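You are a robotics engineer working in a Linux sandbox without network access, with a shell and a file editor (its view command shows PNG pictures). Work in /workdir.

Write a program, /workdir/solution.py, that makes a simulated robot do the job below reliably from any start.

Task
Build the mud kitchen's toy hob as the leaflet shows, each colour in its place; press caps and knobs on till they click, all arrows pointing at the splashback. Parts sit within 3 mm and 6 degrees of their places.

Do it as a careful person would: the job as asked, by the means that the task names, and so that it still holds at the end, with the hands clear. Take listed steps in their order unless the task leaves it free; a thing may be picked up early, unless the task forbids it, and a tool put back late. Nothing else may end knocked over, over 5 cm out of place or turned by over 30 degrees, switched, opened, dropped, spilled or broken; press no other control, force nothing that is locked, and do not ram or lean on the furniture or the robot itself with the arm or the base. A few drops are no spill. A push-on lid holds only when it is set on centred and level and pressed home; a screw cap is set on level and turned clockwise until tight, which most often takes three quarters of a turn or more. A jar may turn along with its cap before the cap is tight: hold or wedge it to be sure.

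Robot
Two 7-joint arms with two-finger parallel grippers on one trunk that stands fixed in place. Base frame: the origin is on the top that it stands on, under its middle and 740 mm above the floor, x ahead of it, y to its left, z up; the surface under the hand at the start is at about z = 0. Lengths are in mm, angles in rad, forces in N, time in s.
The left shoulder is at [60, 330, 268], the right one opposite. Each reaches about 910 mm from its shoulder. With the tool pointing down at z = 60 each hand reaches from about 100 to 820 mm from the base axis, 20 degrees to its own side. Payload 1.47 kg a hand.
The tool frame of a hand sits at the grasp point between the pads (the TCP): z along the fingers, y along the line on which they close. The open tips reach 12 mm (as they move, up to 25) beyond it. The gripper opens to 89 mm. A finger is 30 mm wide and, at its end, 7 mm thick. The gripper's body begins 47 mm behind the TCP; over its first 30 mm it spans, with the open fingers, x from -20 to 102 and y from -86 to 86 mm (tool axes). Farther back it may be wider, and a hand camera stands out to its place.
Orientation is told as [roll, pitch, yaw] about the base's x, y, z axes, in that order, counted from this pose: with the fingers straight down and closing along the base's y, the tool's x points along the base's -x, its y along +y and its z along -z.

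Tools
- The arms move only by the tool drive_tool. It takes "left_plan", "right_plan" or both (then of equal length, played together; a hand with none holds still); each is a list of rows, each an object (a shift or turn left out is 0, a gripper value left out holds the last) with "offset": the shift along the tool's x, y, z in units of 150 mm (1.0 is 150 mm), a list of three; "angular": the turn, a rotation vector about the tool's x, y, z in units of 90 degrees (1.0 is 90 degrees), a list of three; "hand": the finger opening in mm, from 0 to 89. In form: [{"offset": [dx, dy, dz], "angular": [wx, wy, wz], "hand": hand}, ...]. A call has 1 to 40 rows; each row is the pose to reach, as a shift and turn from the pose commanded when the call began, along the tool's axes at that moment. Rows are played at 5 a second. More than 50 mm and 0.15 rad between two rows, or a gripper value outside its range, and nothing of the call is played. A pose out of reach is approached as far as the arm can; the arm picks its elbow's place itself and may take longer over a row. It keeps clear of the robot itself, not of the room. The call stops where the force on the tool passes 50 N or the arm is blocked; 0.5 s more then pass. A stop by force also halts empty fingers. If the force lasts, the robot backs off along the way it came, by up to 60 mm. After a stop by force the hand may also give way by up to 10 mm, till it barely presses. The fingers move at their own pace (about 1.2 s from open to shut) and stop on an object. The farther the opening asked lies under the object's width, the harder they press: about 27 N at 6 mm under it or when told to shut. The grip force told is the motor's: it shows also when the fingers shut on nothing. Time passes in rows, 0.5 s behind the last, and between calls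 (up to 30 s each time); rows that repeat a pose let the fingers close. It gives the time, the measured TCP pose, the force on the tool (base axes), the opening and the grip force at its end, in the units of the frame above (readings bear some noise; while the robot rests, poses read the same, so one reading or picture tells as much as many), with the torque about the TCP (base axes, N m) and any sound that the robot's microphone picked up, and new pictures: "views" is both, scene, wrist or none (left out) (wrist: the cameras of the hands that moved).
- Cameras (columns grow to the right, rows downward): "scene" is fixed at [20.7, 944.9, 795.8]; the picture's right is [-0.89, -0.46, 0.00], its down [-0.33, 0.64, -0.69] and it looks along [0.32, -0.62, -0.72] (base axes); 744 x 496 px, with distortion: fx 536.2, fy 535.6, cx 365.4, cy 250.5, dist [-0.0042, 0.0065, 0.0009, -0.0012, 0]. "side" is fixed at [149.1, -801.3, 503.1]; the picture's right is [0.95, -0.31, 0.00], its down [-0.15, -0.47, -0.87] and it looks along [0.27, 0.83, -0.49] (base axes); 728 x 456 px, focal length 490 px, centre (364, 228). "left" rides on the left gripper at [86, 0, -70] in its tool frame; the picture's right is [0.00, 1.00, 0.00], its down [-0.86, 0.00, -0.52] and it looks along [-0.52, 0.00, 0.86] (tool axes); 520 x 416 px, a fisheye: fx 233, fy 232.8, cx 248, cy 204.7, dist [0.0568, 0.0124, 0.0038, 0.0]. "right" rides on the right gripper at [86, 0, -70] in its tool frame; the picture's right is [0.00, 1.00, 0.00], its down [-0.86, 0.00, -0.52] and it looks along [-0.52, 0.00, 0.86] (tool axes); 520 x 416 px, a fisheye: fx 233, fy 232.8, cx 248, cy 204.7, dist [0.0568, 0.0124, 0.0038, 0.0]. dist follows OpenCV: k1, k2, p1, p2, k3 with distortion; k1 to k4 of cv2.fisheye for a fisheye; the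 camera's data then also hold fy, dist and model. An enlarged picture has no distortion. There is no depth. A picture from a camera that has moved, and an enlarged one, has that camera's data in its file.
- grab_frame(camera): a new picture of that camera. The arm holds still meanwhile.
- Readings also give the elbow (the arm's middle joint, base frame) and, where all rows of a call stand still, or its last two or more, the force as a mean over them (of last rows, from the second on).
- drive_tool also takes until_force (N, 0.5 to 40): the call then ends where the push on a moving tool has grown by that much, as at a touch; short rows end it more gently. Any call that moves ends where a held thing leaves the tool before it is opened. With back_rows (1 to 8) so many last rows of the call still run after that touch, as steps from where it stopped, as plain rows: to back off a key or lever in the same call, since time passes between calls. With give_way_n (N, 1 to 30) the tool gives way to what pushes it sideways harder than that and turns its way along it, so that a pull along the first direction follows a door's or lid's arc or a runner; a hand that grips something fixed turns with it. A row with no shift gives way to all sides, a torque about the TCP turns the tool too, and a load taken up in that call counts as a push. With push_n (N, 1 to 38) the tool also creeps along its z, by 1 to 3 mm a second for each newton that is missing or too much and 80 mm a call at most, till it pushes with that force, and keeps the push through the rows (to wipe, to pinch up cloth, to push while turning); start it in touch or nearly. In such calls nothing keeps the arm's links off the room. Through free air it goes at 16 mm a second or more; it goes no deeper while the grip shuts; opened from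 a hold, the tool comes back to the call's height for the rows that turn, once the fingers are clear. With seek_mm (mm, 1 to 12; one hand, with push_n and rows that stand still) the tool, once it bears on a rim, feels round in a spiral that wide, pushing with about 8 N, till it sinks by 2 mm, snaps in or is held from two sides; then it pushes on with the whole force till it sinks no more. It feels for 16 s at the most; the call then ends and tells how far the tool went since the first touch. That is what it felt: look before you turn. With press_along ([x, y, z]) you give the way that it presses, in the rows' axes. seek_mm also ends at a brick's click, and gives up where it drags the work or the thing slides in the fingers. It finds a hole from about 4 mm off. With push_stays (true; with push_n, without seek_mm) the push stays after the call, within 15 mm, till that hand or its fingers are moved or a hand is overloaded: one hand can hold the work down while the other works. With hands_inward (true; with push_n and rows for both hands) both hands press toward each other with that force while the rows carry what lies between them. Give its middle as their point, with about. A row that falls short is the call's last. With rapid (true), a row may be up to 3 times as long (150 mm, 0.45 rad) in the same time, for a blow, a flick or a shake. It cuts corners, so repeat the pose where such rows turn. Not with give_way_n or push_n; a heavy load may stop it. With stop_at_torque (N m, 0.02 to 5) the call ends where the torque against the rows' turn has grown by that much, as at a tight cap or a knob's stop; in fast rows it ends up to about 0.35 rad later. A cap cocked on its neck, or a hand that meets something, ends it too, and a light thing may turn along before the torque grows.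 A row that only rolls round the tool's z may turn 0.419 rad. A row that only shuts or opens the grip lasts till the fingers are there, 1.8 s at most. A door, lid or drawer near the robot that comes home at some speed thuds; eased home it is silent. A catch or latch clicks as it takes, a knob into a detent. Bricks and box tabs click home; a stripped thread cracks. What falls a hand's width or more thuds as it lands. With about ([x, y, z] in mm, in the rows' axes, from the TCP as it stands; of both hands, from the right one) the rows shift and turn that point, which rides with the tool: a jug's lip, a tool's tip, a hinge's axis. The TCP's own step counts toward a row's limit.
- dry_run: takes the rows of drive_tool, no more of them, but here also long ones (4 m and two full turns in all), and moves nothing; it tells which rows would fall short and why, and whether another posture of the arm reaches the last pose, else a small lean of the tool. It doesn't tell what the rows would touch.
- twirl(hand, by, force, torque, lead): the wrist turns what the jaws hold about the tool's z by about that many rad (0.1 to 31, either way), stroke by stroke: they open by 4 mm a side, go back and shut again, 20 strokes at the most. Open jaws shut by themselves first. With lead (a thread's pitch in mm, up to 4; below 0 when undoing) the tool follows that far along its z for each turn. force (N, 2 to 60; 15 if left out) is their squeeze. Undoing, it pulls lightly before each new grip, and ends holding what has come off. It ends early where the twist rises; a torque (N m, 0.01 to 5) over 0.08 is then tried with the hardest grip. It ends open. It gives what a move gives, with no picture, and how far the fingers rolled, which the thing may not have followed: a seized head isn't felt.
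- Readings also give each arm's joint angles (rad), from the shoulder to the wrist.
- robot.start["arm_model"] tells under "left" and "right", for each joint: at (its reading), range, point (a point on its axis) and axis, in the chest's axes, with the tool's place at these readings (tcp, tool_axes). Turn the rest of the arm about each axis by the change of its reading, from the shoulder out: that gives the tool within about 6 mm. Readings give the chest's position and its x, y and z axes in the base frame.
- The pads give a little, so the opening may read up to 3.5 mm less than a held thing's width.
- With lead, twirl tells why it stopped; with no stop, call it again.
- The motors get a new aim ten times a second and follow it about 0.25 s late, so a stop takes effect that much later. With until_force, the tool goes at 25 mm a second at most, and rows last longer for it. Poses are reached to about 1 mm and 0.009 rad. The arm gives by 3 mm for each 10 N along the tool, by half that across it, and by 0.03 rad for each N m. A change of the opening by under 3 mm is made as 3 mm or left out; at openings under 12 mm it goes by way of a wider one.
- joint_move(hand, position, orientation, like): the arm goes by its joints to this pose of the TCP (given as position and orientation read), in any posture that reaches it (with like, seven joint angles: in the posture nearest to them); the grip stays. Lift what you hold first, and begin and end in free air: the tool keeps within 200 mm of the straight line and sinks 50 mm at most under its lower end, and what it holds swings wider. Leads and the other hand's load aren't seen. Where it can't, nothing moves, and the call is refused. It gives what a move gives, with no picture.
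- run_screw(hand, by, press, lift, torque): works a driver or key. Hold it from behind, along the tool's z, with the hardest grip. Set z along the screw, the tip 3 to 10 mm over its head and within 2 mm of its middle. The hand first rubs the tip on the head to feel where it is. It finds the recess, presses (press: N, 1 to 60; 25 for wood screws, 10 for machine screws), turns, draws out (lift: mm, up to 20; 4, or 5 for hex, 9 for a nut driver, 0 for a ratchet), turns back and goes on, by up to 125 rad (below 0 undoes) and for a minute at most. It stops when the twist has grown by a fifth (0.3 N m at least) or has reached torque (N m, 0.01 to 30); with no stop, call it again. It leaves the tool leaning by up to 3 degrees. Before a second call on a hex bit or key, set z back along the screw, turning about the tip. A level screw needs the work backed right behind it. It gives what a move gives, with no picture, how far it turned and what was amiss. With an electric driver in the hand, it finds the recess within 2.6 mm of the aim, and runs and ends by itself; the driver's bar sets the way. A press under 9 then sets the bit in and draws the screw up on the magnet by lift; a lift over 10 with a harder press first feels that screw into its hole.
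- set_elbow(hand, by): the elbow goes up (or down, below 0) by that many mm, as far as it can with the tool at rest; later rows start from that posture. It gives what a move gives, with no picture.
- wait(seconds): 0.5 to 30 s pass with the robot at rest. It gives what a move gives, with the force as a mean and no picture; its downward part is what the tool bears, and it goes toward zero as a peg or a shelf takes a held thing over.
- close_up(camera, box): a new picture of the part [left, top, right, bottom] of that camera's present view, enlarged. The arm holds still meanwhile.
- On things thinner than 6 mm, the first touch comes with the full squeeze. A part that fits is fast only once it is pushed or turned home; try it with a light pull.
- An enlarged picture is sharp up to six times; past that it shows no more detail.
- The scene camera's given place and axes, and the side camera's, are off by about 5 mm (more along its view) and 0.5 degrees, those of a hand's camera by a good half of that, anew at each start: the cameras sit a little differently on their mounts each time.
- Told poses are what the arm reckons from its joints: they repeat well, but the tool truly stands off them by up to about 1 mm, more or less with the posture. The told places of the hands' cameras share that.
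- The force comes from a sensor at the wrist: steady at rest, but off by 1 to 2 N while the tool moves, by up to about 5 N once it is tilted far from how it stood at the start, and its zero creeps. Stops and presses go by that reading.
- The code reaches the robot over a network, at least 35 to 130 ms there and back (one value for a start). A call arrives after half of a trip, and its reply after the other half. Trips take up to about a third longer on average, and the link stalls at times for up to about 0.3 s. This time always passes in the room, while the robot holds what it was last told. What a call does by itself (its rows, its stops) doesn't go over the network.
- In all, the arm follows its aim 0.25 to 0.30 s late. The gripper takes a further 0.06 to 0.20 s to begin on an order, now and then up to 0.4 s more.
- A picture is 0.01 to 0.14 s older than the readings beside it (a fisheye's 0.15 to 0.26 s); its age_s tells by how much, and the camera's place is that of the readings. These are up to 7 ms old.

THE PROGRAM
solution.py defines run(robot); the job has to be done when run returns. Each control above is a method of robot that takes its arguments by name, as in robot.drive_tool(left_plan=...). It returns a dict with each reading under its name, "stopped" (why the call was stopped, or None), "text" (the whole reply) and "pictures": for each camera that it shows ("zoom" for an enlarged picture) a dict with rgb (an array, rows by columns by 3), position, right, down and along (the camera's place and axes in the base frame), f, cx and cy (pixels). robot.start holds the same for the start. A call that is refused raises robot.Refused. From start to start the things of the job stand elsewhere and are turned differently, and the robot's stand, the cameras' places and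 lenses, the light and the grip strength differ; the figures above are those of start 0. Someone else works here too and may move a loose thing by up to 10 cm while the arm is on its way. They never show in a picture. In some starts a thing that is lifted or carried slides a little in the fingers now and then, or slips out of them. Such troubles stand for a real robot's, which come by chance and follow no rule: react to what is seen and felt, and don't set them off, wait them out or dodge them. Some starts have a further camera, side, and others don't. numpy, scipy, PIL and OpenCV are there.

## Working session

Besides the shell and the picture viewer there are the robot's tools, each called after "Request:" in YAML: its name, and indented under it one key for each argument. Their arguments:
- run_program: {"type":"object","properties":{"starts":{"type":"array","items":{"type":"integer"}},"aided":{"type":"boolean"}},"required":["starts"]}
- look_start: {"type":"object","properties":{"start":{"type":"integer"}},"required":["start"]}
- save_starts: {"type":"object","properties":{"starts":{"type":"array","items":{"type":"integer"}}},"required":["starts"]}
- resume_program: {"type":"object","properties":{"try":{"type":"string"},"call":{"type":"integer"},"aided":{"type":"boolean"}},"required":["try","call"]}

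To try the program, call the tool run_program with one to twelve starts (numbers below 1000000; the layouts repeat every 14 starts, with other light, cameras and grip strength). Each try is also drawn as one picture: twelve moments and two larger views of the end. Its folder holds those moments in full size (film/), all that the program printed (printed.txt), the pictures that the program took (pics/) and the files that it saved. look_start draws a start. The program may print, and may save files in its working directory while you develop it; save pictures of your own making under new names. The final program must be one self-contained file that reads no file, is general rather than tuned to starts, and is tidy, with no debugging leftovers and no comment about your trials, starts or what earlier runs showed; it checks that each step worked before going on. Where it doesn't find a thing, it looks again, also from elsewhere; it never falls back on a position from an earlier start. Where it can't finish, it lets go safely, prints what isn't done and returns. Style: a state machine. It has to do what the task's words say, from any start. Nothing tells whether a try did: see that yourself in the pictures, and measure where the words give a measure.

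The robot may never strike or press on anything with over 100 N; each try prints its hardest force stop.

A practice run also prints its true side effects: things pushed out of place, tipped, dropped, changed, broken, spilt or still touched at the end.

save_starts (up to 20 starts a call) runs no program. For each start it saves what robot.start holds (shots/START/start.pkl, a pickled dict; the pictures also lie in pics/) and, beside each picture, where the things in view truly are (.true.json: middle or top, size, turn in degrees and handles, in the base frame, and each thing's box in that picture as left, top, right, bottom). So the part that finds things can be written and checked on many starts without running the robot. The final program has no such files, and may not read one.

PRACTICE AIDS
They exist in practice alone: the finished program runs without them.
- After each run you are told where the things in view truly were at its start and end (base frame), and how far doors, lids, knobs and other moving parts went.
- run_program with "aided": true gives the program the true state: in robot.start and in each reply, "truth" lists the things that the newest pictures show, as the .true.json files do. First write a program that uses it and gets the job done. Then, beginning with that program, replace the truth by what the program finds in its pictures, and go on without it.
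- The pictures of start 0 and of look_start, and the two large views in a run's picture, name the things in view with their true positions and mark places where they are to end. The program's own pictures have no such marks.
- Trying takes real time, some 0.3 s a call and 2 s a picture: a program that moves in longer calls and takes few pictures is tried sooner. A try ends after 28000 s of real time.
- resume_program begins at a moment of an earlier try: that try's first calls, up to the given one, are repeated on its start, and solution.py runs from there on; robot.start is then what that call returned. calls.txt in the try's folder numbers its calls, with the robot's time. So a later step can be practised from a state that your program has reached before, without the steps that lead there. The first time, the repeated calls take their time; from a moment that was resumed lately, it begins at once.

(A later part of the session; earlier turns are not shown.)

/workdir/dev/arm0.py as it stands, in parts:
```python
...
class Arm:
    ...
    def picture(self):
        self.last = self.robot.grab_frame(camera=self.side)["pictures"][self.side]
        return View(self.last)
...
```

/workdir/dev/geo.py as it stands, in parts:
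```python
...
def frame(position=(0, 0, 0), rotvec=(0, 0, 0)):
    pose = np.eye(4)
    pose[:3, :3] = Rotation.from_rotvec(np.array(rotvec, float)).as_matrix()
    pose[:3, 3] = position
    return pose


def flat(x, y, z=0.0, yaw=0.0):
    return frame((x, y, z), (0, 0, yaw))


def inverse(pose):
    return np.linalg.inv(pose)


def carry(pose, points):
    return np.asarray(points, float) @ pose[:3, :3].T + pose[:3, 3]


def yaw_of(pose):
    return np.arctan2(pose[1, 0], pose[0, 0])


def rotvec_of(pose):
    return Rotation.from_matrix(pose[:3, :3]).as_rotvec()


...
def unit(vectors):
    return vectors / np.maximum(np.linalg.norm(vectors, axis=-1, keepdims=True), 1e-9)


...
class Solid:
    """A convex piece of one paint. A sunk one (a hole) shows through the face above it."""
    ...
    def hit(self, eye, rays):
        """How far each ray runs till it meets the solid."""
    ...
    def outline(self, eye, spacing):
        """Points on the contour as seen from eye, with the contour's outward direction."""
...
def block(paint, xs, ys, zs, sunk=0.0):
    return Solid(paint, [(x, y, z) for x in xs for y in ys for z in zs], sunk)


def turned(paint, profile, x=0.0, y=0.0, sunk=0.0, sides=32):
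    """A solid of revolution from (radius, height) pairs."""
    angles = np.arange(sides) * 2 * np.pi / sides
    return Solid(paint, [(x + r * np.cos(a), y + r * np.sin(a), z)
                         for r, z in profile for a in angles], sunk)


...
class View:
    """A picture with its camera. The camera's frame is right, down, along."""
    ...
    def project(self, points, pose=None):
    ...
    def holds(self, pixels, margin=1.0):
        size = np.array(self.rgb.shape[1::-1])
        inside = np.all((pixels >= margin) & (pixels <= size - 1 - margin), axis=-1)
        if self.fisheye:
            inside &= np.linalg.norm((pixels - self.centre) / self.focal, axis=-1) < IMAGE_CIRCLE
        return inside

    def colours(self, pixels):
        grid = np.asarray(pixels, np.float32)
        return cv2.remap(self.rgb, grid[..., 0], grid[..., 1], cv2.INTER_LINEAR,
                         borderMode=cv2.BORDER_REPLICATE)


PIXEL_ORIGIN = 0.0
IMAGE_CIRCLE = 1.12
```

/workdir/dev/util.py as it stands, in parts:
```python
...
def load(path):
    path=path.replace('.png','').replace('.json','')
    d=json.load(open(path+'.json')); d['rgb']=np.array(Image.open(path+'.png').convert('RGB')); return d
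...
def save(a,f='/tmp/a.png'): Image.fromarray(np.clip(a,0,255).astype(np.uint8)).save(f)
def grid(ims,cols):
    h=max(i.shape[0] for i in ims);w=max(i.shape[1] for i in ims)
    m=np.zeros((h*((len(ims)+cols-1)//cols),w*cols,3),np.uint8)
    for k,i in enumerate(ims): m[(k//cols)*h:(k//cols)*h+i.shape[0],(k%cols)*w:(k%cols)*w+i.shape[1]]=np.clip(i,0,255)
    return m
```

View /tmp/a.png

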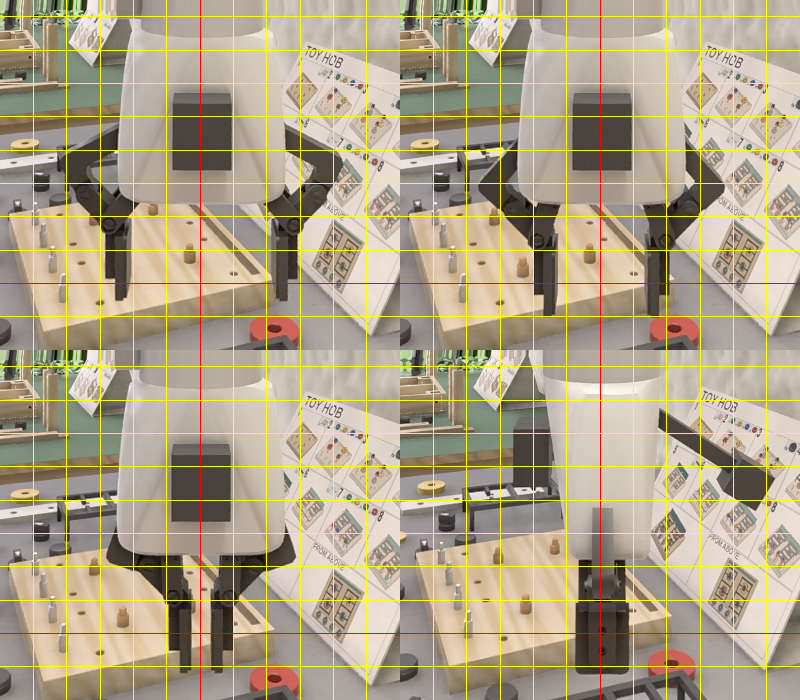

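View /tmp/b.png

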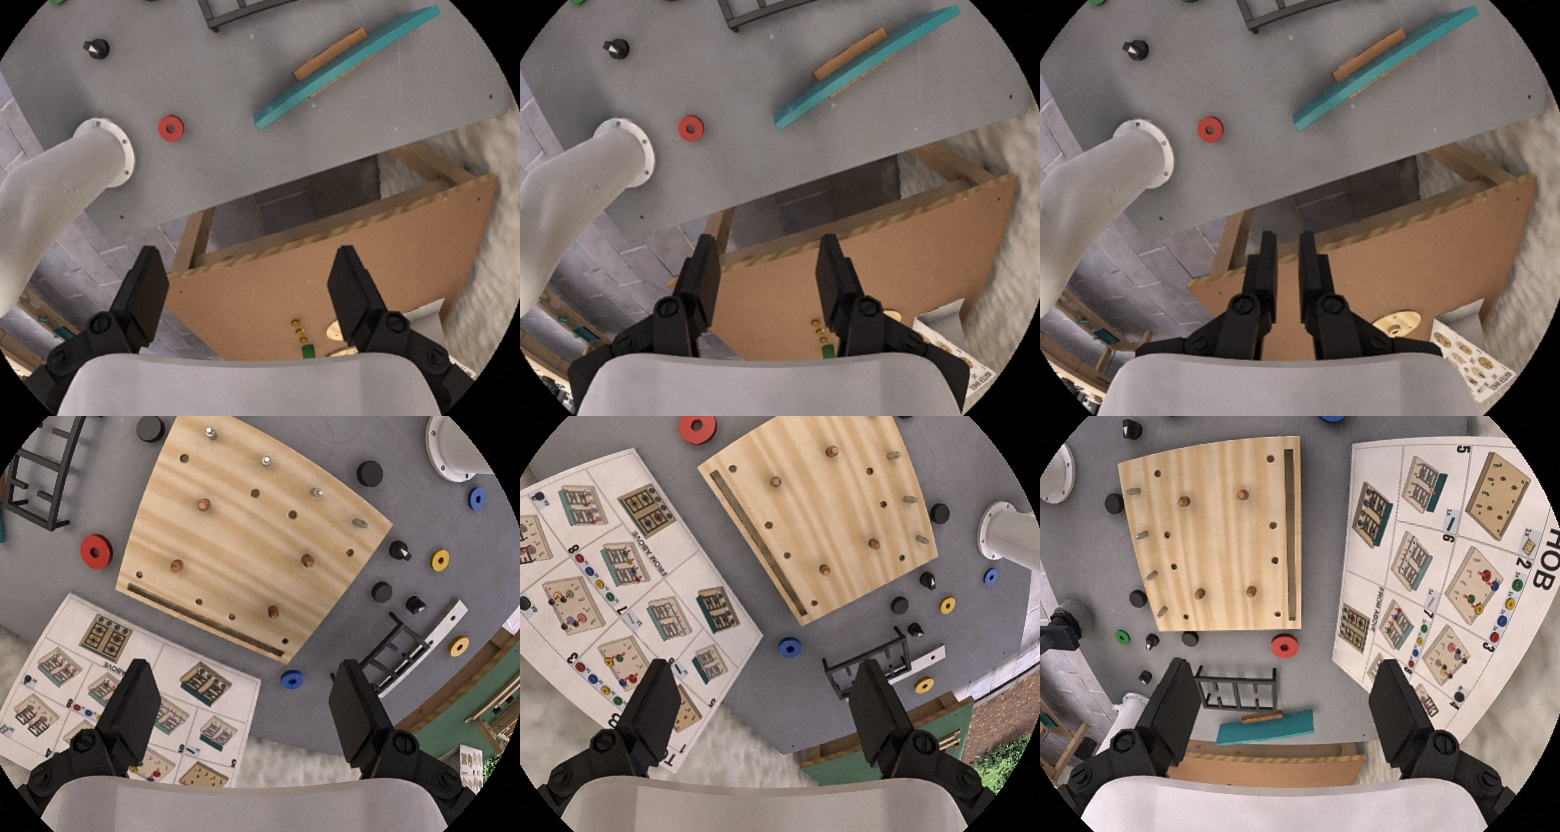

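```bash
cd /workdir/dev; cat >> geo.py <<'E'
E
cat > track.py <<'E'
from geo import *  # dev
# ---------------------------------------------------------------- fitting shapes to pictures

PAINTS = {
    "table": (108, 105, 108), "wood": (200, 168, 130), "copper": (160, 95, 58),
    "steel": (140, 135, 138), "hole": (70, 50, 35), "black": (42, 40, 42),
    "white": (200, 194, 194), "teal": (35, 110, 110), "oak": (140, 95, 60),
    "red": (165, 45, 40), "blue": (40, 70, 140), "yellow": (190, 145, 30),
    "green": (55, 120, 60), "robot": (0, 0, 0),
}
PAINT_INDEX = {name: index for index, name in enumerate(PAINTS)}
PAINT_COLOURS = np.array(list(PAINTS.values()), float)


class Body:
    """Solids that move as one."""

    def __init__(self, solids, pose):
        self.solids, self.pose = solids, pose


def first_hit(bodies, eye, points):
    """Index of the body (-1: none) and of the paint seen in the direction of each point."""
    rays = unit(points - eye)
    depth = np.full(len(rays), np.inf)
    owner = np.full(len(rays), -1)
    paint = np.full(len(rays), PAINT_INDEX["table"])
    for index, body in enumerate(bodies):
        local_eye, local_rays = carry(inverse(body.pose), eye), rays @ body.pose[:3, :3]
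        for solid in body.solids:
            run = solid.hit(local_eye, local_rays)
            nearer = run < depth
            depth[nearer], owner[nearer], paint[nearer] = run[nearer], index, PAINT_INDEX[solid.paint]
    return owner, paint


class Edges:
    """The contour points of a body that a view shows, each paired with an edge in the picture."""

    def __init__(self, view, body, others, reach):
        self.view = view
        eye = carry(inverse(body.pose), view.eye)
        spacing = (3.0 if view.fisheye else 5.0) / view.focal[0]
        pieces = [solid.outline(eye, spacing) for solid in body.solids]
        local, along, outward = (np.concatenate(column) for column in zip(*pieces))
        paint = np.repeat([PAINT_INDEX[solid.paint] for solid in body.solids],
                          [len(piece[0]) for piece in pieces])
        points = carry(body.pose, local)
        along, outward = along @ body.pose[:3, :3].T, outward @ body.pose[:3, :3].T
        pixel_size = np.linalg.norm(points - view.eye, axis=1)[:, None] / view.focal[0]
        nudge = outward * np.maximum(1.5 * pixel_size, 0.6)
        keep = np.nonzero(view.holds(view.project(points), 4))[0]
        owner, shown = first_hit([body, *others, *view.hand], view.eye,
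                                 np.concatenate([(points - nudge)[keep], (points + nudge)[keep],
                                                 (points + 2.5 * nudge)[keep]]))
        inside, outside, farther = shown.reshape(3, -1)
        clear = ((owner[:len(keep)] == 0) & (inside == paint[keep]) & (outside != inside)
                 & (outside == farther) & (outside != PAINT_INDEX["robot"]))
        keep, inside, outside = keep[clear], inside[clear], outside[clear]
        self.keep = keep
        self.local, self.paint, self.pixel_size = local[keep], inside, pixel_size[keep, 0]
        points = points[keep]
        self.pixels = view.project(points)
        tangent = unit(view.project(points + 0.1 * along[keep]) - self.pixels)
        self.normal = tangent[:, ::-1] * [1, -1]
        away = view.project(points + 0.1 * outward[keep]) - self.pixels
        self.normal *= np.sign(np.sum(self.normal * away, 1))[:, None]
        self.offset, self.strength = np.zeros(len(keep)), np.zeros(len(keep))
        if len(keep):
            self.search(tangent, PAINT_COLOURS[outside] - PAINT_COLOURS[inside], reach)

    def search(self, tangent, change, reach):
        """Looks across the contour for the step in colour that its two paints should make."""
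        half = 20
        step = np.maximum(reach / self.pixel_size, 2.0) / half
        across = np.arange(-half, half + 1) * step[:, None]
        width = np.maximum(step, 0.8)[:, None]
        gauge = change - 0.75 * change.mean(1, keepdims=True)
        gauge /= np.sum(gauge * change, 1, keepdims=True)
        response = np.zeros(across.shape)
        for sideways in (-1.2, 0.0, 1.2):
            for sign in (-1, 1):
                pixels = ((self.pixels + sideways * tangent)[:, None]
                          + (across + sign * width)[..., None] * self.normal[:, None])
                response += sign * np.einsum("nsc,nc->ns", self.view.colours(pixels), gauge) / 3
        response = ndimage.gaussian_filter1d(response, 1.0, axis=1)
        nearness = np.exp(-0.5 * (np.arange(-half, half + 1) / half) ** 2)
        peaks = (response[:, 1:-1] >= response[:, :-2]) & (response[:, 1:-1] > response[:, 2:])
        best = np.argmax(np.where(peaks, (response * nearness)[:, 1:-1], -1), axis=1) + 1
        rows = np.arange(len(best))
        before, at, after = (response[rows, best + k] for k in (-1, 0, 1))
        between = np.clip(0.5 * (after - before) / np.maximum(2 * at - before - after, 1e-6), -1, 1)
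        self.offset = (best - half + between) * step
        self.strength = np.where(peaks[rows, best - 1], at, 0.0)

    def misses(self, pose, camera=None):
        """In mm, how far the picture's edges lie outside the contour of the body at pose."""
        moved = self.view.project(carry(pose, self.local), camera) - self.pixels
        return (self.offset - np.sum(moved * self.normal, 1)) * self.pixel_size


def robust_solve(residuals, weights, sigmas, tolerance):
    """Least squares that ignores residuals far beyond tolerance; sigmas hold the answer near 0."""
    base = residuals(np.zeros(len(sigmas)))
    slopes = np.column_stack([(residuals(step) - base) / 0.01 for step in np.diag(sigmas) * 0.01])
    answer = np.zeros(len(sigmas))
    for scale in np.geomspace(4, 1, 8) * tolerance:
        trust = weights / (1 + ((base + slopes @ answer) / scale) ** 2) ** 2
        normal = slopes.T @ (slopes * trust[:, None]) + np.eye(len(sigmas))
        answer = np.linalg.solve(normal, -slopes.T @ (trust * base))
    return answer * sigmas
E
cat > metro.py <<'E'
from track import *; from util import *
import geo
TIPS=([0,12,20,32,41,48,58,70,89],[24.6,25.1,25,24.6,23.9,23.2,21.6,18.9,12.4])
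def gripper(gap,m=1.2):
    t=np.interp(gap,*TIPS); g=gap/2; S=[]
    for s in(-1,1):
        S.append(block('robot',(-15-m,15+m),(s*(g-m/2),s*(g+7+m)),(t-43,t+m)))
        S.append(block('robot',(-10-m,10+m),(s*g,s*(g+13+m)),(t-45,t-11)))
        S.append(Solid('robot',[(x,s*y,z) for x in(-14-m,14+m) for y,z in((g-4,t-43),(g+16,t-40),(g+52-gap/9,t-66-gap/5),(g-12,-70))]))
    S.append(block('robot',(-22,31),(-52,52),(-150,-45)))
    return S
MOUNT=np.eye(4); MOUNT[:3,:3]=np.array([[0,1,0],[-.8557,0,-.5175],[-.5175,0,.8557]]).T; MOUNT[:3,3]=[86,0,-70]
def V(n,k,mount=np.eye(4),gap=88.7):
    v=View(pic(n,k),mount); v.hand=[Body(gripper(gap),v.told@inverse(MOUNT))]; return v
def overlay(e,pose=None,scale=1,im=None):
    if im is None: im=cv2.resize(e.view.rgb.astype(np.uint8),None,fx=scale,fy=scale,interpolation=cv2.INTER_CUBIC)
    for p,n,o,s in zip(e.pixels,e.normal,e.offset,e.strength):
        cv2.circle(im,tuple(int(c) for c in (p+.5)*scale),1,(0,255,0) if s>.1 and abs(o)<1.2 else (255,0,255),-1)
    return im
def measure(shape,D,free,pose,views,mounts,cal=False,reaches=(8,4,2,1.2,1,1,1),others=[],z=False,verbose=True):
    D=dict(D); mount=mounts.copy(); extra=np.zeros(3)
    for reach in reaches:
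        solids=shape(D); E=[];I=[]
        for v in views:
            v.pose=v.told@mount
            e=Edges(v,Body(solids,pose),others,reach); E.append(e)
            off=np.cumsum([0]+[len(s.points) for s in solids])
            ij=np.concatenate([s.last[0]+o for s,o in zip(solids,off)]); sh=np.concatenate([s.last[1] for s in solids])
            I.append((ij[e.keep],sh[e.keep][:,None]))
        fr=free if reach<=2 else []
        def un(x):
            D2=dict(D)
            for k,n in enumerate(fr): D2[n]+=x[13+k]
            return D2,pose@flat(x[0],x[1],x[3],x[2]),mount@frame(x[4:7],x[7:10])
        def res(x):
            D2,P,M=un(x); pts=np.concatenate([s.points for s in shape(D2)]) if np.any(x[13:]) else np.concatenate([s.points for s in solids]); out=[]
            for e,(ij,sh) in zip(E,I):
                e.local=pts[ij[:,0]]*(1-sh)+pts[ij[:,1]]*sh
                o=x[10:12] if e.view.fisheye else x[12]*np.ones(2)
                out.append(e.misses(P,e.view.told@M)-(e.normal@o)*e.pixel_size)
            return np.concatenate(out)
        w=np.concatenate([(e.strength>.08)/(0.15**2+(.5*e.pixel_size)**2) for e in E])
        t=1e-6
        sig=np.array([10,10,.1,2 if z else t]+([3]*3+[.01]*3+[1,1,t] if cal else [t]*9)+[1]*len(fr))
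        x=robust_solve(res,w,sig,max(reach/4,.3)); r=res(x)
        D,pose,mount=un(x)
        for v in views:
            if v.fisheye: v.centre+=x[10:12]
        extra+=x[10:13]
    if verbose:
        print('pose',pose[:3,3],np.degrees(yaw_of(pose)).round(2),'med',np.median(abs(r)).round(3),'inl',(abs(r)<.5).mean().round(2),len(r),{k:round(float(D[k]),2) for k in free})
        if cal: print('mount',mount[:3,3],np.degrees(rotvec_of(mount)),'origin',extra)
    return D,pose,mount,E
def board(D):
    S=[block('wood',(-145,145),(-160,160),(0,D['h']))]
    for s in(-1,1):
        for u in(D['p1'],D['p2']):
            S+=[turned('copper',[(D['pr'],30),(D['pr'],D['ph']-D['pc']),(D['pr']-D['pc'],D['ph'])],u,s*D['pv']),turned('copper',[(D['qr'],D['ph']),(D['qr'],D['qh']-D['qc']),(D['qr']-D['qc'],D['qh'])],u,s*D['pv'])]
        for v in(D['s1'],D['s2']):
            S+=[turned('steel',[(D['sr'],30),(D['sr'],D['sh']-1),(D['sr']-1,D['sh'])],D['su'],s*v),turned('steel',[(D['tr'],D['sh']),(D['tr'],D['th']-1.2),(D['tr']-1.2,D['th'])],D['su'],s*v)]
        for u in(D['h1'],D['h2']):
            for v in(D['hv1'],D['hv2']): S.append(turned('hole',[(D['hr'],D['hz']),(D['hr'],D['hz']-.01)],u,s*v,sunk=3))
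    S.append(block('hole',(D['su1'],D['su2']),(-D['sv'],D['sv']),(D['sz'],D['sz']-.01),sunk=3))
    return S
DB=dict(h=30,p1=-34,p2=58,pv=80,pr=8,ph=44,pc=1,qr=5,qh=55,qc=1.2,s1=35,s2=105,su=-116,sr=5.5,sh=52,tr=4,th=66,h1=-77,h2=101,hv1=29,hv2=131,hr=5.5,hz=29.4,su1=121,su2=136,sv=143,sz=29.7)
if __name__=='__main__':
    ks=[45,46,49,50,52,53,56,57,61,62,65,66,68,69,73,74,77,78,80,81,85,86,90,91]
    views=[V(7,k) for k in ks]
    D,pose,M,E=measure(board,DB,[k for k in DB if k!='h'],flat(398,143,0,np.radians(1)),views,np.eye(4),cal=True,z=True)
    np.save('/tmp/M7.npy',M)
    print([ (k,np.median(abs(e.offset*e.pixel_size)).round(2)) for k,e in zip(ks,E)])
    save(grid([overlay(E[i]) for i in (0,3,8,9,17,21)],3))
E
time python3 metro.py
```

```text
pose [398.57 143.83  13.41] 1.38 med 0.181 inl 0.86 9117 {'p1': -30.99, 'p2': 60.79, 'pv': 78.0, 'pr': 7.84, 'ph': 43.98, 'pc': 1.06, 'qr': 5.01, 'qh': 53.53, 'qc': 2.26, 's1': 35.91, 's2': 107.93, 'su': -113.01, 'sr': 5.46, 'sh': 51.09, 'tr': 3.49, 'th': 62.06, 'h1': -73.17, 'h2': 102.75, 'hv1': 27.89, 'hv2': 128.01, 'hr': 5.31, 'hz': 29.46, 'su1': 122.02, 'su2': 135.24, 'sv': 140.75, 'sz': 30.66}
mount [ 1.48  6.34 -3.78] [-0.13  0.1  -0.01] origin [-0.35 -0.26 -0.  ]
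[(45, np.float64(0.2)), (46, np.float64(0.22)), (49, np.float64(0.25)), (50, np.float64(0.18)), (52, np.float64(0.21)), (53, np.float64(0.16)), (56, np.float64(0.15)), (57, np.float64(0.1)), (61, np.float64(0.21)), (62, np.float64(0.08)), (65, np.float64(0.43)), (66, np.float64(0.17)), (68, np.float64(0.27)), (69, np.float64(0.13)), (73, np.float64(0.25)), (74, np.float64(0.14)), (77, np.float64(0.14)), (78, np.float64(0.05)), (80, np.float64(0.27)), (81, np.float64(0.05)), (85, np.float64(0.17)), (86, np.float64(0.15)), (90, np.float64(0.14)), (91, np.float64(0.07))]
real	0m7.450s
user	0m7.343s
sys	0m0.253s
```

View /tmp/a.png

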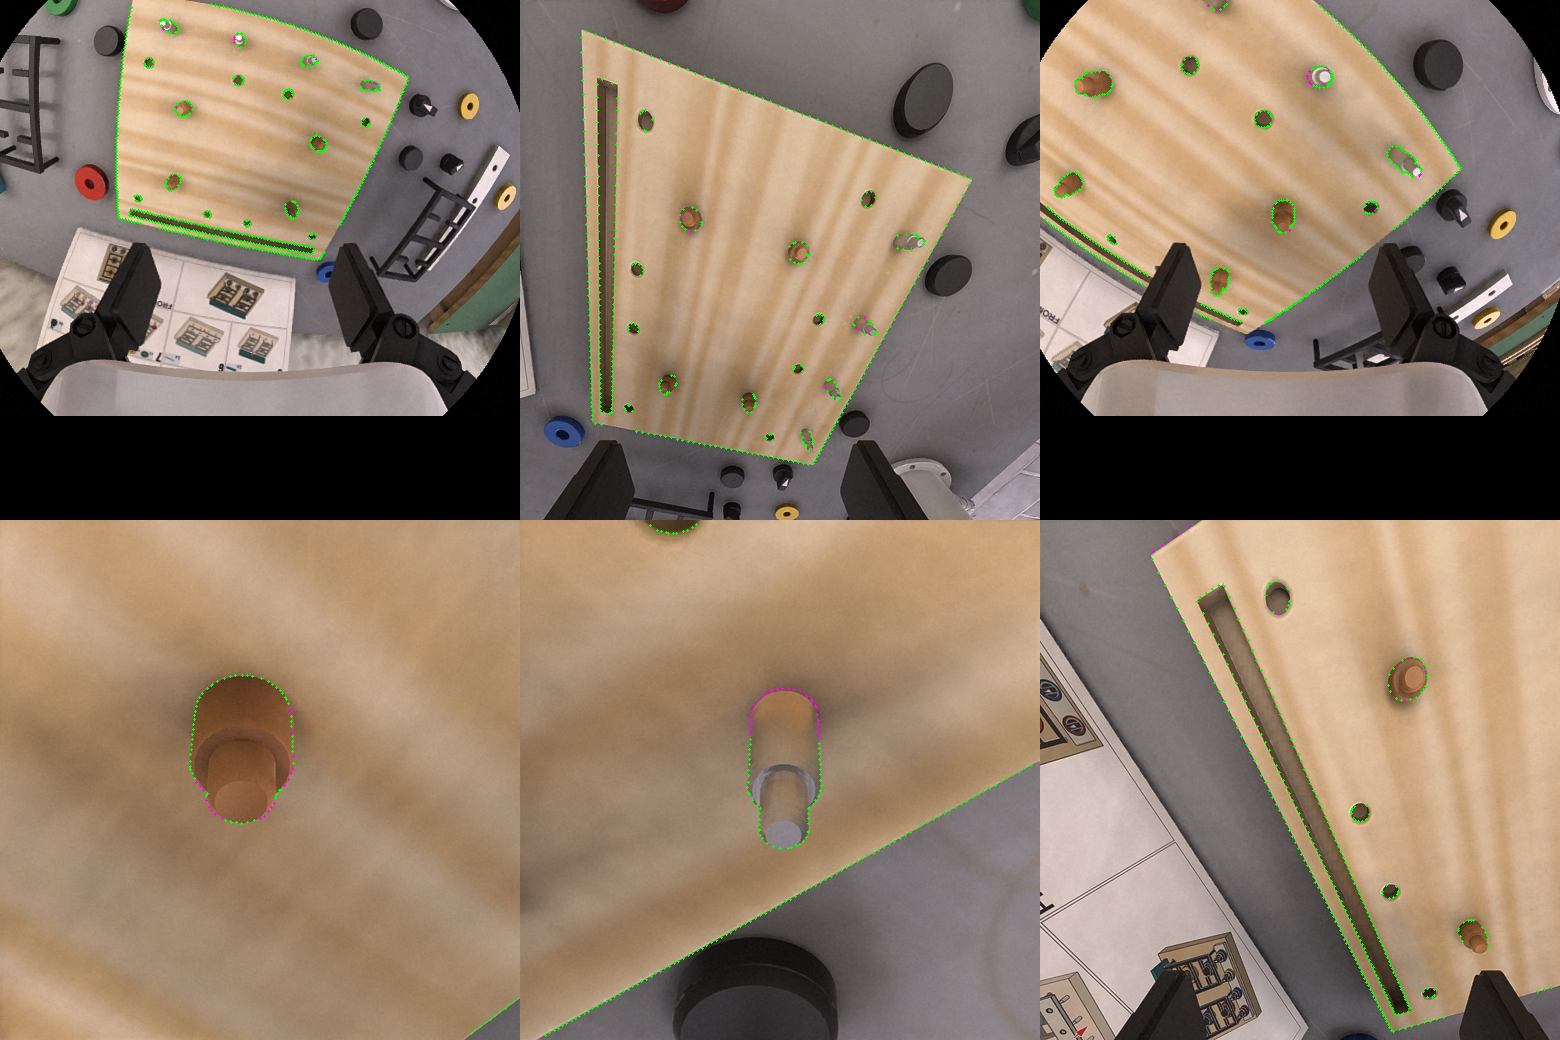

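```bash
cd /workdir/dev; sed -i 's/^PIXEL_ORIGIN = 0.0/PIXEL_ORIGIN = 0.5/' geo.py; python3 - <<'E'
import re
t=open('metro.py').read()
t=t.replace("(D['pr'],30)","(D['pr'],34)").replace("(D['sr'],30)","(D['sr'],34)")
t=re.sub(r"DB=dict\(.*\)","DB=dict(h=34,p1=-31,p2=61,pv=78,pr=8,ph=48,pc=1,qr=5,qh=58,qc=1.5,s1=36,s2=108,su=-113,sr=5.5,sh=55,tr=3.5,th=66,h1=-73,h2=103,hv1=28,hv2=128,hr=5.3,hz=33.4,su1=122,su2=135.3,sv=141,sz=34)",t)
t=t.replace("cal=True,z=True","cal=True,z=False").replace("[k for k in DB if k!='h']","[k for k in DB if k!='h']").replace("    print([ (k,np","    0 and print([ (k,np")
open('metro.py','w').write(t)
E
python3 metro.py; cat > metro2.py <<'E'
from metro import *
M=np.load('/tmp/M7.npy'); ims=[]
def go(shape,D,pose,ks,M=M,show=(1,),**k):
    D,pose,M,E=measure(shape,D,list(D),pose,[V(7,k) for k in ks],M,**k)
    for i in show: ims.append(overlay(E[i]))
    return D,pose,M
def knob(D): return [turned('black',[(D['r'],0),(D['r'],D['h']-D['c']),(D['r']-D['c'],D['h'])]),block('black',(-D['l'],D['l']),(-D['w'],D['w']),(D['h'],D['H'])),
    Solid('white',[(x,y,z) for z in(D['H']+.1,D['H']+.11) for x,y in((D['a'],0),(D['b'],D['aw']),(D['b'],-D['aw']))],sunk=1)]
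def disc(p): return lambda D:[turned(p,[(D['r']-D['c0'],0),(D['r'],D['c0']),(D['r'],D['h']-D['c']),(D['r']-D['c'],D['h'])])]
v=V(7,99,M)
go(knob,dict(r=16,h=12,c=1,l=15,w=5.5,H=32,a=13,b=-2,aw=3.7),flat(283,345,0,np.radians(-90)),[96,99,103,95,98,102],show=(0,1,2),reaches=(12,8,6,4,2,2,2,1.5,1,1,1))
go(disc('black'),dict(r=19,h=14,c=2,c0=.5),flat(345,390),[108,111,115,107,110,114],reaches=(12,8,6,4,2,2,1.5,1,1,1))
go(disc('yellow'),dict(r=20.5,h=8,c=.8,c0=.8),flat(225,445),[119,123,126])
go(disc('yellow'),dict(r=29,h=13,c=.8,c0=.8),flat(316,686),[131,134,138])
def panel(D): return [block('white',(-D['l'],D['l']),(-D['w'],D['w']),(0,D['h']))]+[turned('hole',[(D['r'],D['z']),(D['r'],D['z']-.01)],s*u,D['v'],sunk=8) for s in(-1,1) for u in(D['a'],D['b'])]
go(panel,dict(l=145,w=24,h=12,r=6,z=10,a=36,b=108,v=0),flat(391,583,0,.02),[141,143,145,146,148,149])
def support(D):
    L,W,b,z0,z1=D['L'],D['W'],D['b'],D['z0'],D['z1']; S=[]
    for s in(-1,1):
        S+=[block('black',(-L-b,L+b),(s*W-b,s*W+b),(z0,z1)),block('black',(s*L-b,s*L+b),(-W,W),(z0,z1))]
        for t in(-1,1): S+=[turned('black',[(D['r']-1,0),(D['r'],1),(D['r'],z0)],s*L,t*W,sides=16),block('black',(s*D['su']-D['sb'],s*D['su']+D['sb']),(t*D['sv'],t*W),(z0,z1))]
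    return S+[block('black',(-D['m'],D['m']),(-W,W),(z0,z1))]
Mr=np.eye(4)
D,p,Mr=go(support,dict(L=88,W=50,b=5,z0=38,z1=48,r=4.5,su=46,sb=4,sv=18,m=5),flat(403,-193,0,-.02),[30,31,34,35,37,38],M=Mr,cal=True,show=(1,3),reaches=(8,6,4,3,2,2,1.5,1,1,1))
def splash(D): return [block('teal',(-D['l'],D['l']),(-D['w'],D['w']),(D['z0'],D['z1']))]+[block('oak',(-D['a'],D['a']),(s*6.5,s*D['b']),(0,D['c'])) for s in(-1,1)]
go(splash,dict(l=140,w=6,z0=6,z1=76,a=60,b=20,c=20),flat(454,-337,0,np.radians(17)),[18,19,22,23,25,26],M=Mr,show=(1,3,5),reaches=(8,6,4,3,2,2,2,2,1.5,1,1,1))
save(grid([cv2.resize(i,None,fx=.75,fy=.75) for i in ims],4))
E
python3 metro2.py
```

```text
pose [398.64 143.82   0.  ] 1.38 med 0.19 inl 0.86 9430 {'p1': -31.08, 'p2': 60.72, 'pv': 78.0, 'pr': 7.85, 'ph': 48.33, 'pc': 1.41, 'qr': 5.01, 'qh': 57.45, 'qc': 2.29, 's1': 35.93, 's2': 107.91, 'su': -113.06, 'sr': 5.46, 'sh': 54.95, 'tr': 3.5, 'th': 65.9, 'h1': -73.26, 'h2': 102.67, 'hv1': 27.88, 'hv2': 128.02, 'hr': 5.3, 'hz': 33.36, 'su1': 121.96, 'su2': 135.18, 'sv': 140.87, 'sz': 34.54}
mount [1.66 1.46 4.37] [-0.07  0.01 -0.06] origin [-0.11  0.09  0.  ]
pose [274.01 355.19   0.  ] -91.97 med 0.298 inl 0.66 785 {'r': 12.04, 'h': 12.52, 'c': -2.84, 'l': 14.0, 'w': 4.5, 'H': 35.39, 'a': 12.53, 'b': -1.94, 'aw': 3.63}
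pose [341.46 383.51  -0.  ] -0.4 med 0.117 inl 0.98 677 {'r': 18.99, 'h': 13.83, 'c': 2.17, 'c0': 1.12}
pose [226.28 446.07   0.  ] 0.7 med 0.058 inl 0.98 571 {'r': 20.52, 'h': 8.33, 'c': 0.47, 'c0': 1.46}
pose [317.25 686.53   0.  ] 0.33 med 0.05 inl 0.99 617 {'r': 29.02, 'h': 13.37, 'c': 0.44, 'c0': 1.48}
pose [391.84 584.04   0.  ] 1.1 med 0.144 inl 0.92 1366 {'l': 144.51, 'w': 23.78, 'h': 12.88, 'r': 6.24, 'z': 11.6, 'a': 35.89, 'b': 107.83, 'v': 0.03}
pose [ 402.84 -192.95   -0.  ] 0.69 med 0.092 inl 0.95 3061 {'L': 90.17, 'W': 51.25, 'b': 5.05, 'z0': 39.06, 'z1': 47.37, 'r': 4.51, 'su': 47.13, 'sb': 4.02, 'sv': 14.52, 'm': 5.06}
mount [-2.72 -0.32 -8.19] [-0.03  0.86 -1.25] origin [-0.13 -0.05  0.  ]
pose [ 453.62 -336.83   -0.  ] 18.81 med 0.192 inl 0.84 1310 {'l': 142.74, 'w': 5.9, 'z0': 4.73, 'z1': 75.82, 'a': 61.67, 'b': 22.51, 'c': 14.56}
```

View /tmp/a.png

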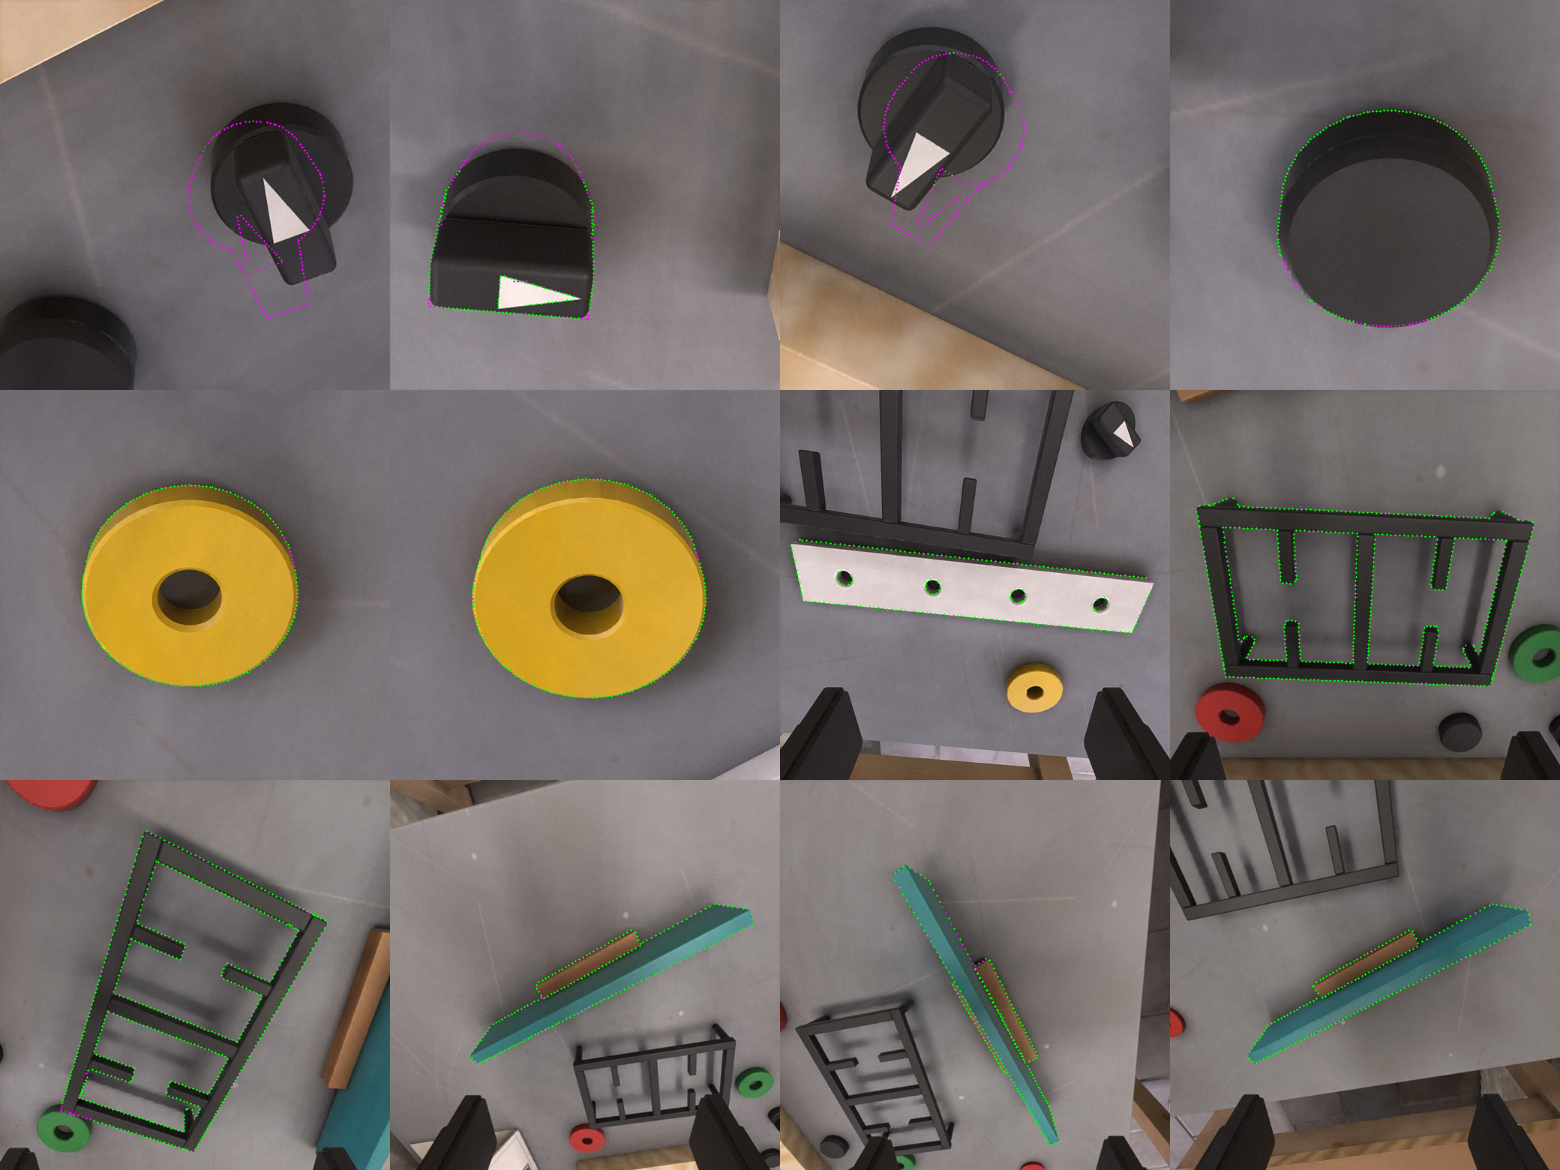

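```bash
cd /workdir/dev; cat > metro3.py <<'E'
exec(open('metro2.py').read().split("v=V(7,99,M)")[0])
src=open('metro2.py').read()
exec(src[src.index('def support'):src.index('Mr=np.eye')]); exec(src[src.index('def splash'):src.index('go(splash')])
def ray(v,px):
    d=(np.array(px,float)-v.centre)/v.focal
    if v.fisheye:
        r=np.hypot(*d); t=np.linspace(0,1.5,3000); a=np.interp(r,t*np.polyval([*v.dist[::-1],1],t*t),t); d=np.r_[d/r*np.sin(a),np.cos(a)]
    else: d=unit(np.r_[d,1])
    return v.pose[:3,:3]@d
def tri(obs):
    A=np.zeros((3,3));b=np.zeros(3)
    for v,px in obs:
        d=ray(v,px);P=np.eye(3)-np.outer(d,d);A+=P;b+=P@v.eye
    return np.linalg.solve(A,b)
tip=tri([(V(7,96,M),(264/.75,178/.75)),(V(7,99,M),(191/.75,298/.75)),(V(7,103,M),(112/.75,196/.75))]);print(tip)
go(knob,dict(r=15,h=12,c=1,l=15,w=5.5,H=tip[2],a=13,b=-2,aw=3.7),flat(tip[0],tip[1]+13,0,np.radians(-90)),[96,99,103,95,98,102],show=(0,1,2),reaches=(4,3,2,2,2,1.5,1,1,1))
DS=dict(L=88,W=50,b=5,z0=40,z1=48,r=4.5,su=46,sb=4,sv=14,m=5)
D,p,Mr,E=measure(support,DS,['b','z0','r','su','sb','sv','m'],flat(403,-193,0,-.02),[V(7,k) for k in[30,31,34,35,37,38]],np.eye(4),cal=True,reaches=(8,6,4,3,2,2,1.5,1,1,1))
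go(splash,dict(l=140,w=6,z0=6,z1=76,a=60,b=22,c=16),flat(454,-337,0,np.radians(17)),[18,19,22,23,25,26],M=Mr,show=(),reaches=(8,6,4,3,2,2,2,2,1.5,1,1,1))
# per view board fits
for k in [45,46,49,50,52,53,56,57,61,65,68,73,77,80,85,90]:
    print(k,end=' ');measure(board,DB,[],flat(398.6,143.8,0,np.radians(1.38)),[V(7,k)],M,reaches=(2,1,1),z=True)
print('leaflet bottom', tri([(V(7,153,M),(70,593-416)),(V(7,157,M),(635-520,448-416))]), tri([(V(7,153,M),(261,681-416)),(V(7,157,M),(763-520,635-416)),(V(7,161,M),(1353-1040,444-416))]))
s=View(pic(2,1)); sd=View(pic(2,0,'side'))
print('top',tri([(s,(437,16)),(sd,(580,106))]),tri([(s,(161,202)),(sd,(468,51))]),'bottom',tri([(s,(569,268)),(sd,(497,243))]))
save(grid([cv2.resize(i,None,fx=.6,fy=.6) for i in ims],3))
E
python3 metro3.py
```

```text
[267.44 342.58  27.68]
pose [267.84 355.48   0.  ] -91.88 med 0.115 inl 0.94 790 {'r': 15.07, 'h': 11.84, 'c': -0.46, 'l': 14.73, 'w': 5.35, 'H': 27.45, 'a': 13.11, 'b': -2.04, 'aw': 3.85}
pose [ 402.85 -192.96    0.  ] 1.18 med 0.092 inl 0.94 3062 {'b': 4.93, 'z0': 39.89, 'r': 4.37, 'su': 45.98, 'sb': 3.92, 'sv': 14.17, 'm': 4.94}
mount [-3.4  -0.77 -3.01] [-0.01  1.11 -1.67] origin [-0.13 -0.05  0.  ]
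pose [ 453.64 -336.84    0.  ] 19.3 med 0.167 inl 0.84 1295 {'l': 139.3, 'w': 5.75, 'z0': 7.24, 'z1': 76.75, 'a': 60.12, 'b': 21.55, 'c': 17.45}
45 pose [398.66 143.54  -0.06] 1.48 med 0.196 inl 0.84 577 {}
46 pose [398.58 143.75   0.19] 1.41 med 0.158 inl 0.91 413 {}
49 pose [398.64 143.81  -0.21] 1.32 med 0.173 inl 0.9 573 {}
50 pose [398.59 143.82   0.05] 1.34 med 0.171 inl 0.88 427 {}
52 pose [398.33 144.04   0.1 ] 1.31 med 0.154 inl 0.9 602 {}
53 pose [398.43 143.69   0.25] 1.36 med 0.174 inl 0.78 436 {}
56 pose [398.49 143.86   0.21] 1.35 med 0.146 inl 0.89 568 {}
57 pose [398.77 143.71   0.43] 1.38 med 0.124 inl 0.92 422 {}
61 pose [398.61 143.53   0.28] 1.45 med 0.164 inl 0.88 512 {}
65 pose [398.03 144.06   0.15] 1.34 med 0.127 inl 0.9 450 {}
68 pose [398.87 143.78   0.32] 1.37 med 0.111 inl 0.91 441 {}
73 pose [398.86 143.81   0.07] 1.46 med 0.21 inl 0.78 505 {}
77 pose [398.68 144.11   0.01] 1.39 med 0.139 inl 0.9 408 {}
80 pose [398.52 143.5    0.38] 1.36 med 0.139 inl 0.9 547 {}
85 pose [398.56 143.84  -0.27] 1.47 med 0.188 inl 0.9 552 {}
90 pose [398.29 143.87  -0.13] 1.37 med 0.142 inl 0.86 582 {}
leaflet bottom [ 617.06 -108.17   11.96] [622.25 305.27   6.23]
top [ 762.11 -123.91  265.23] [769.74 299.22 276.37] bottom [ 623.08 -127.47    8.33]
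```

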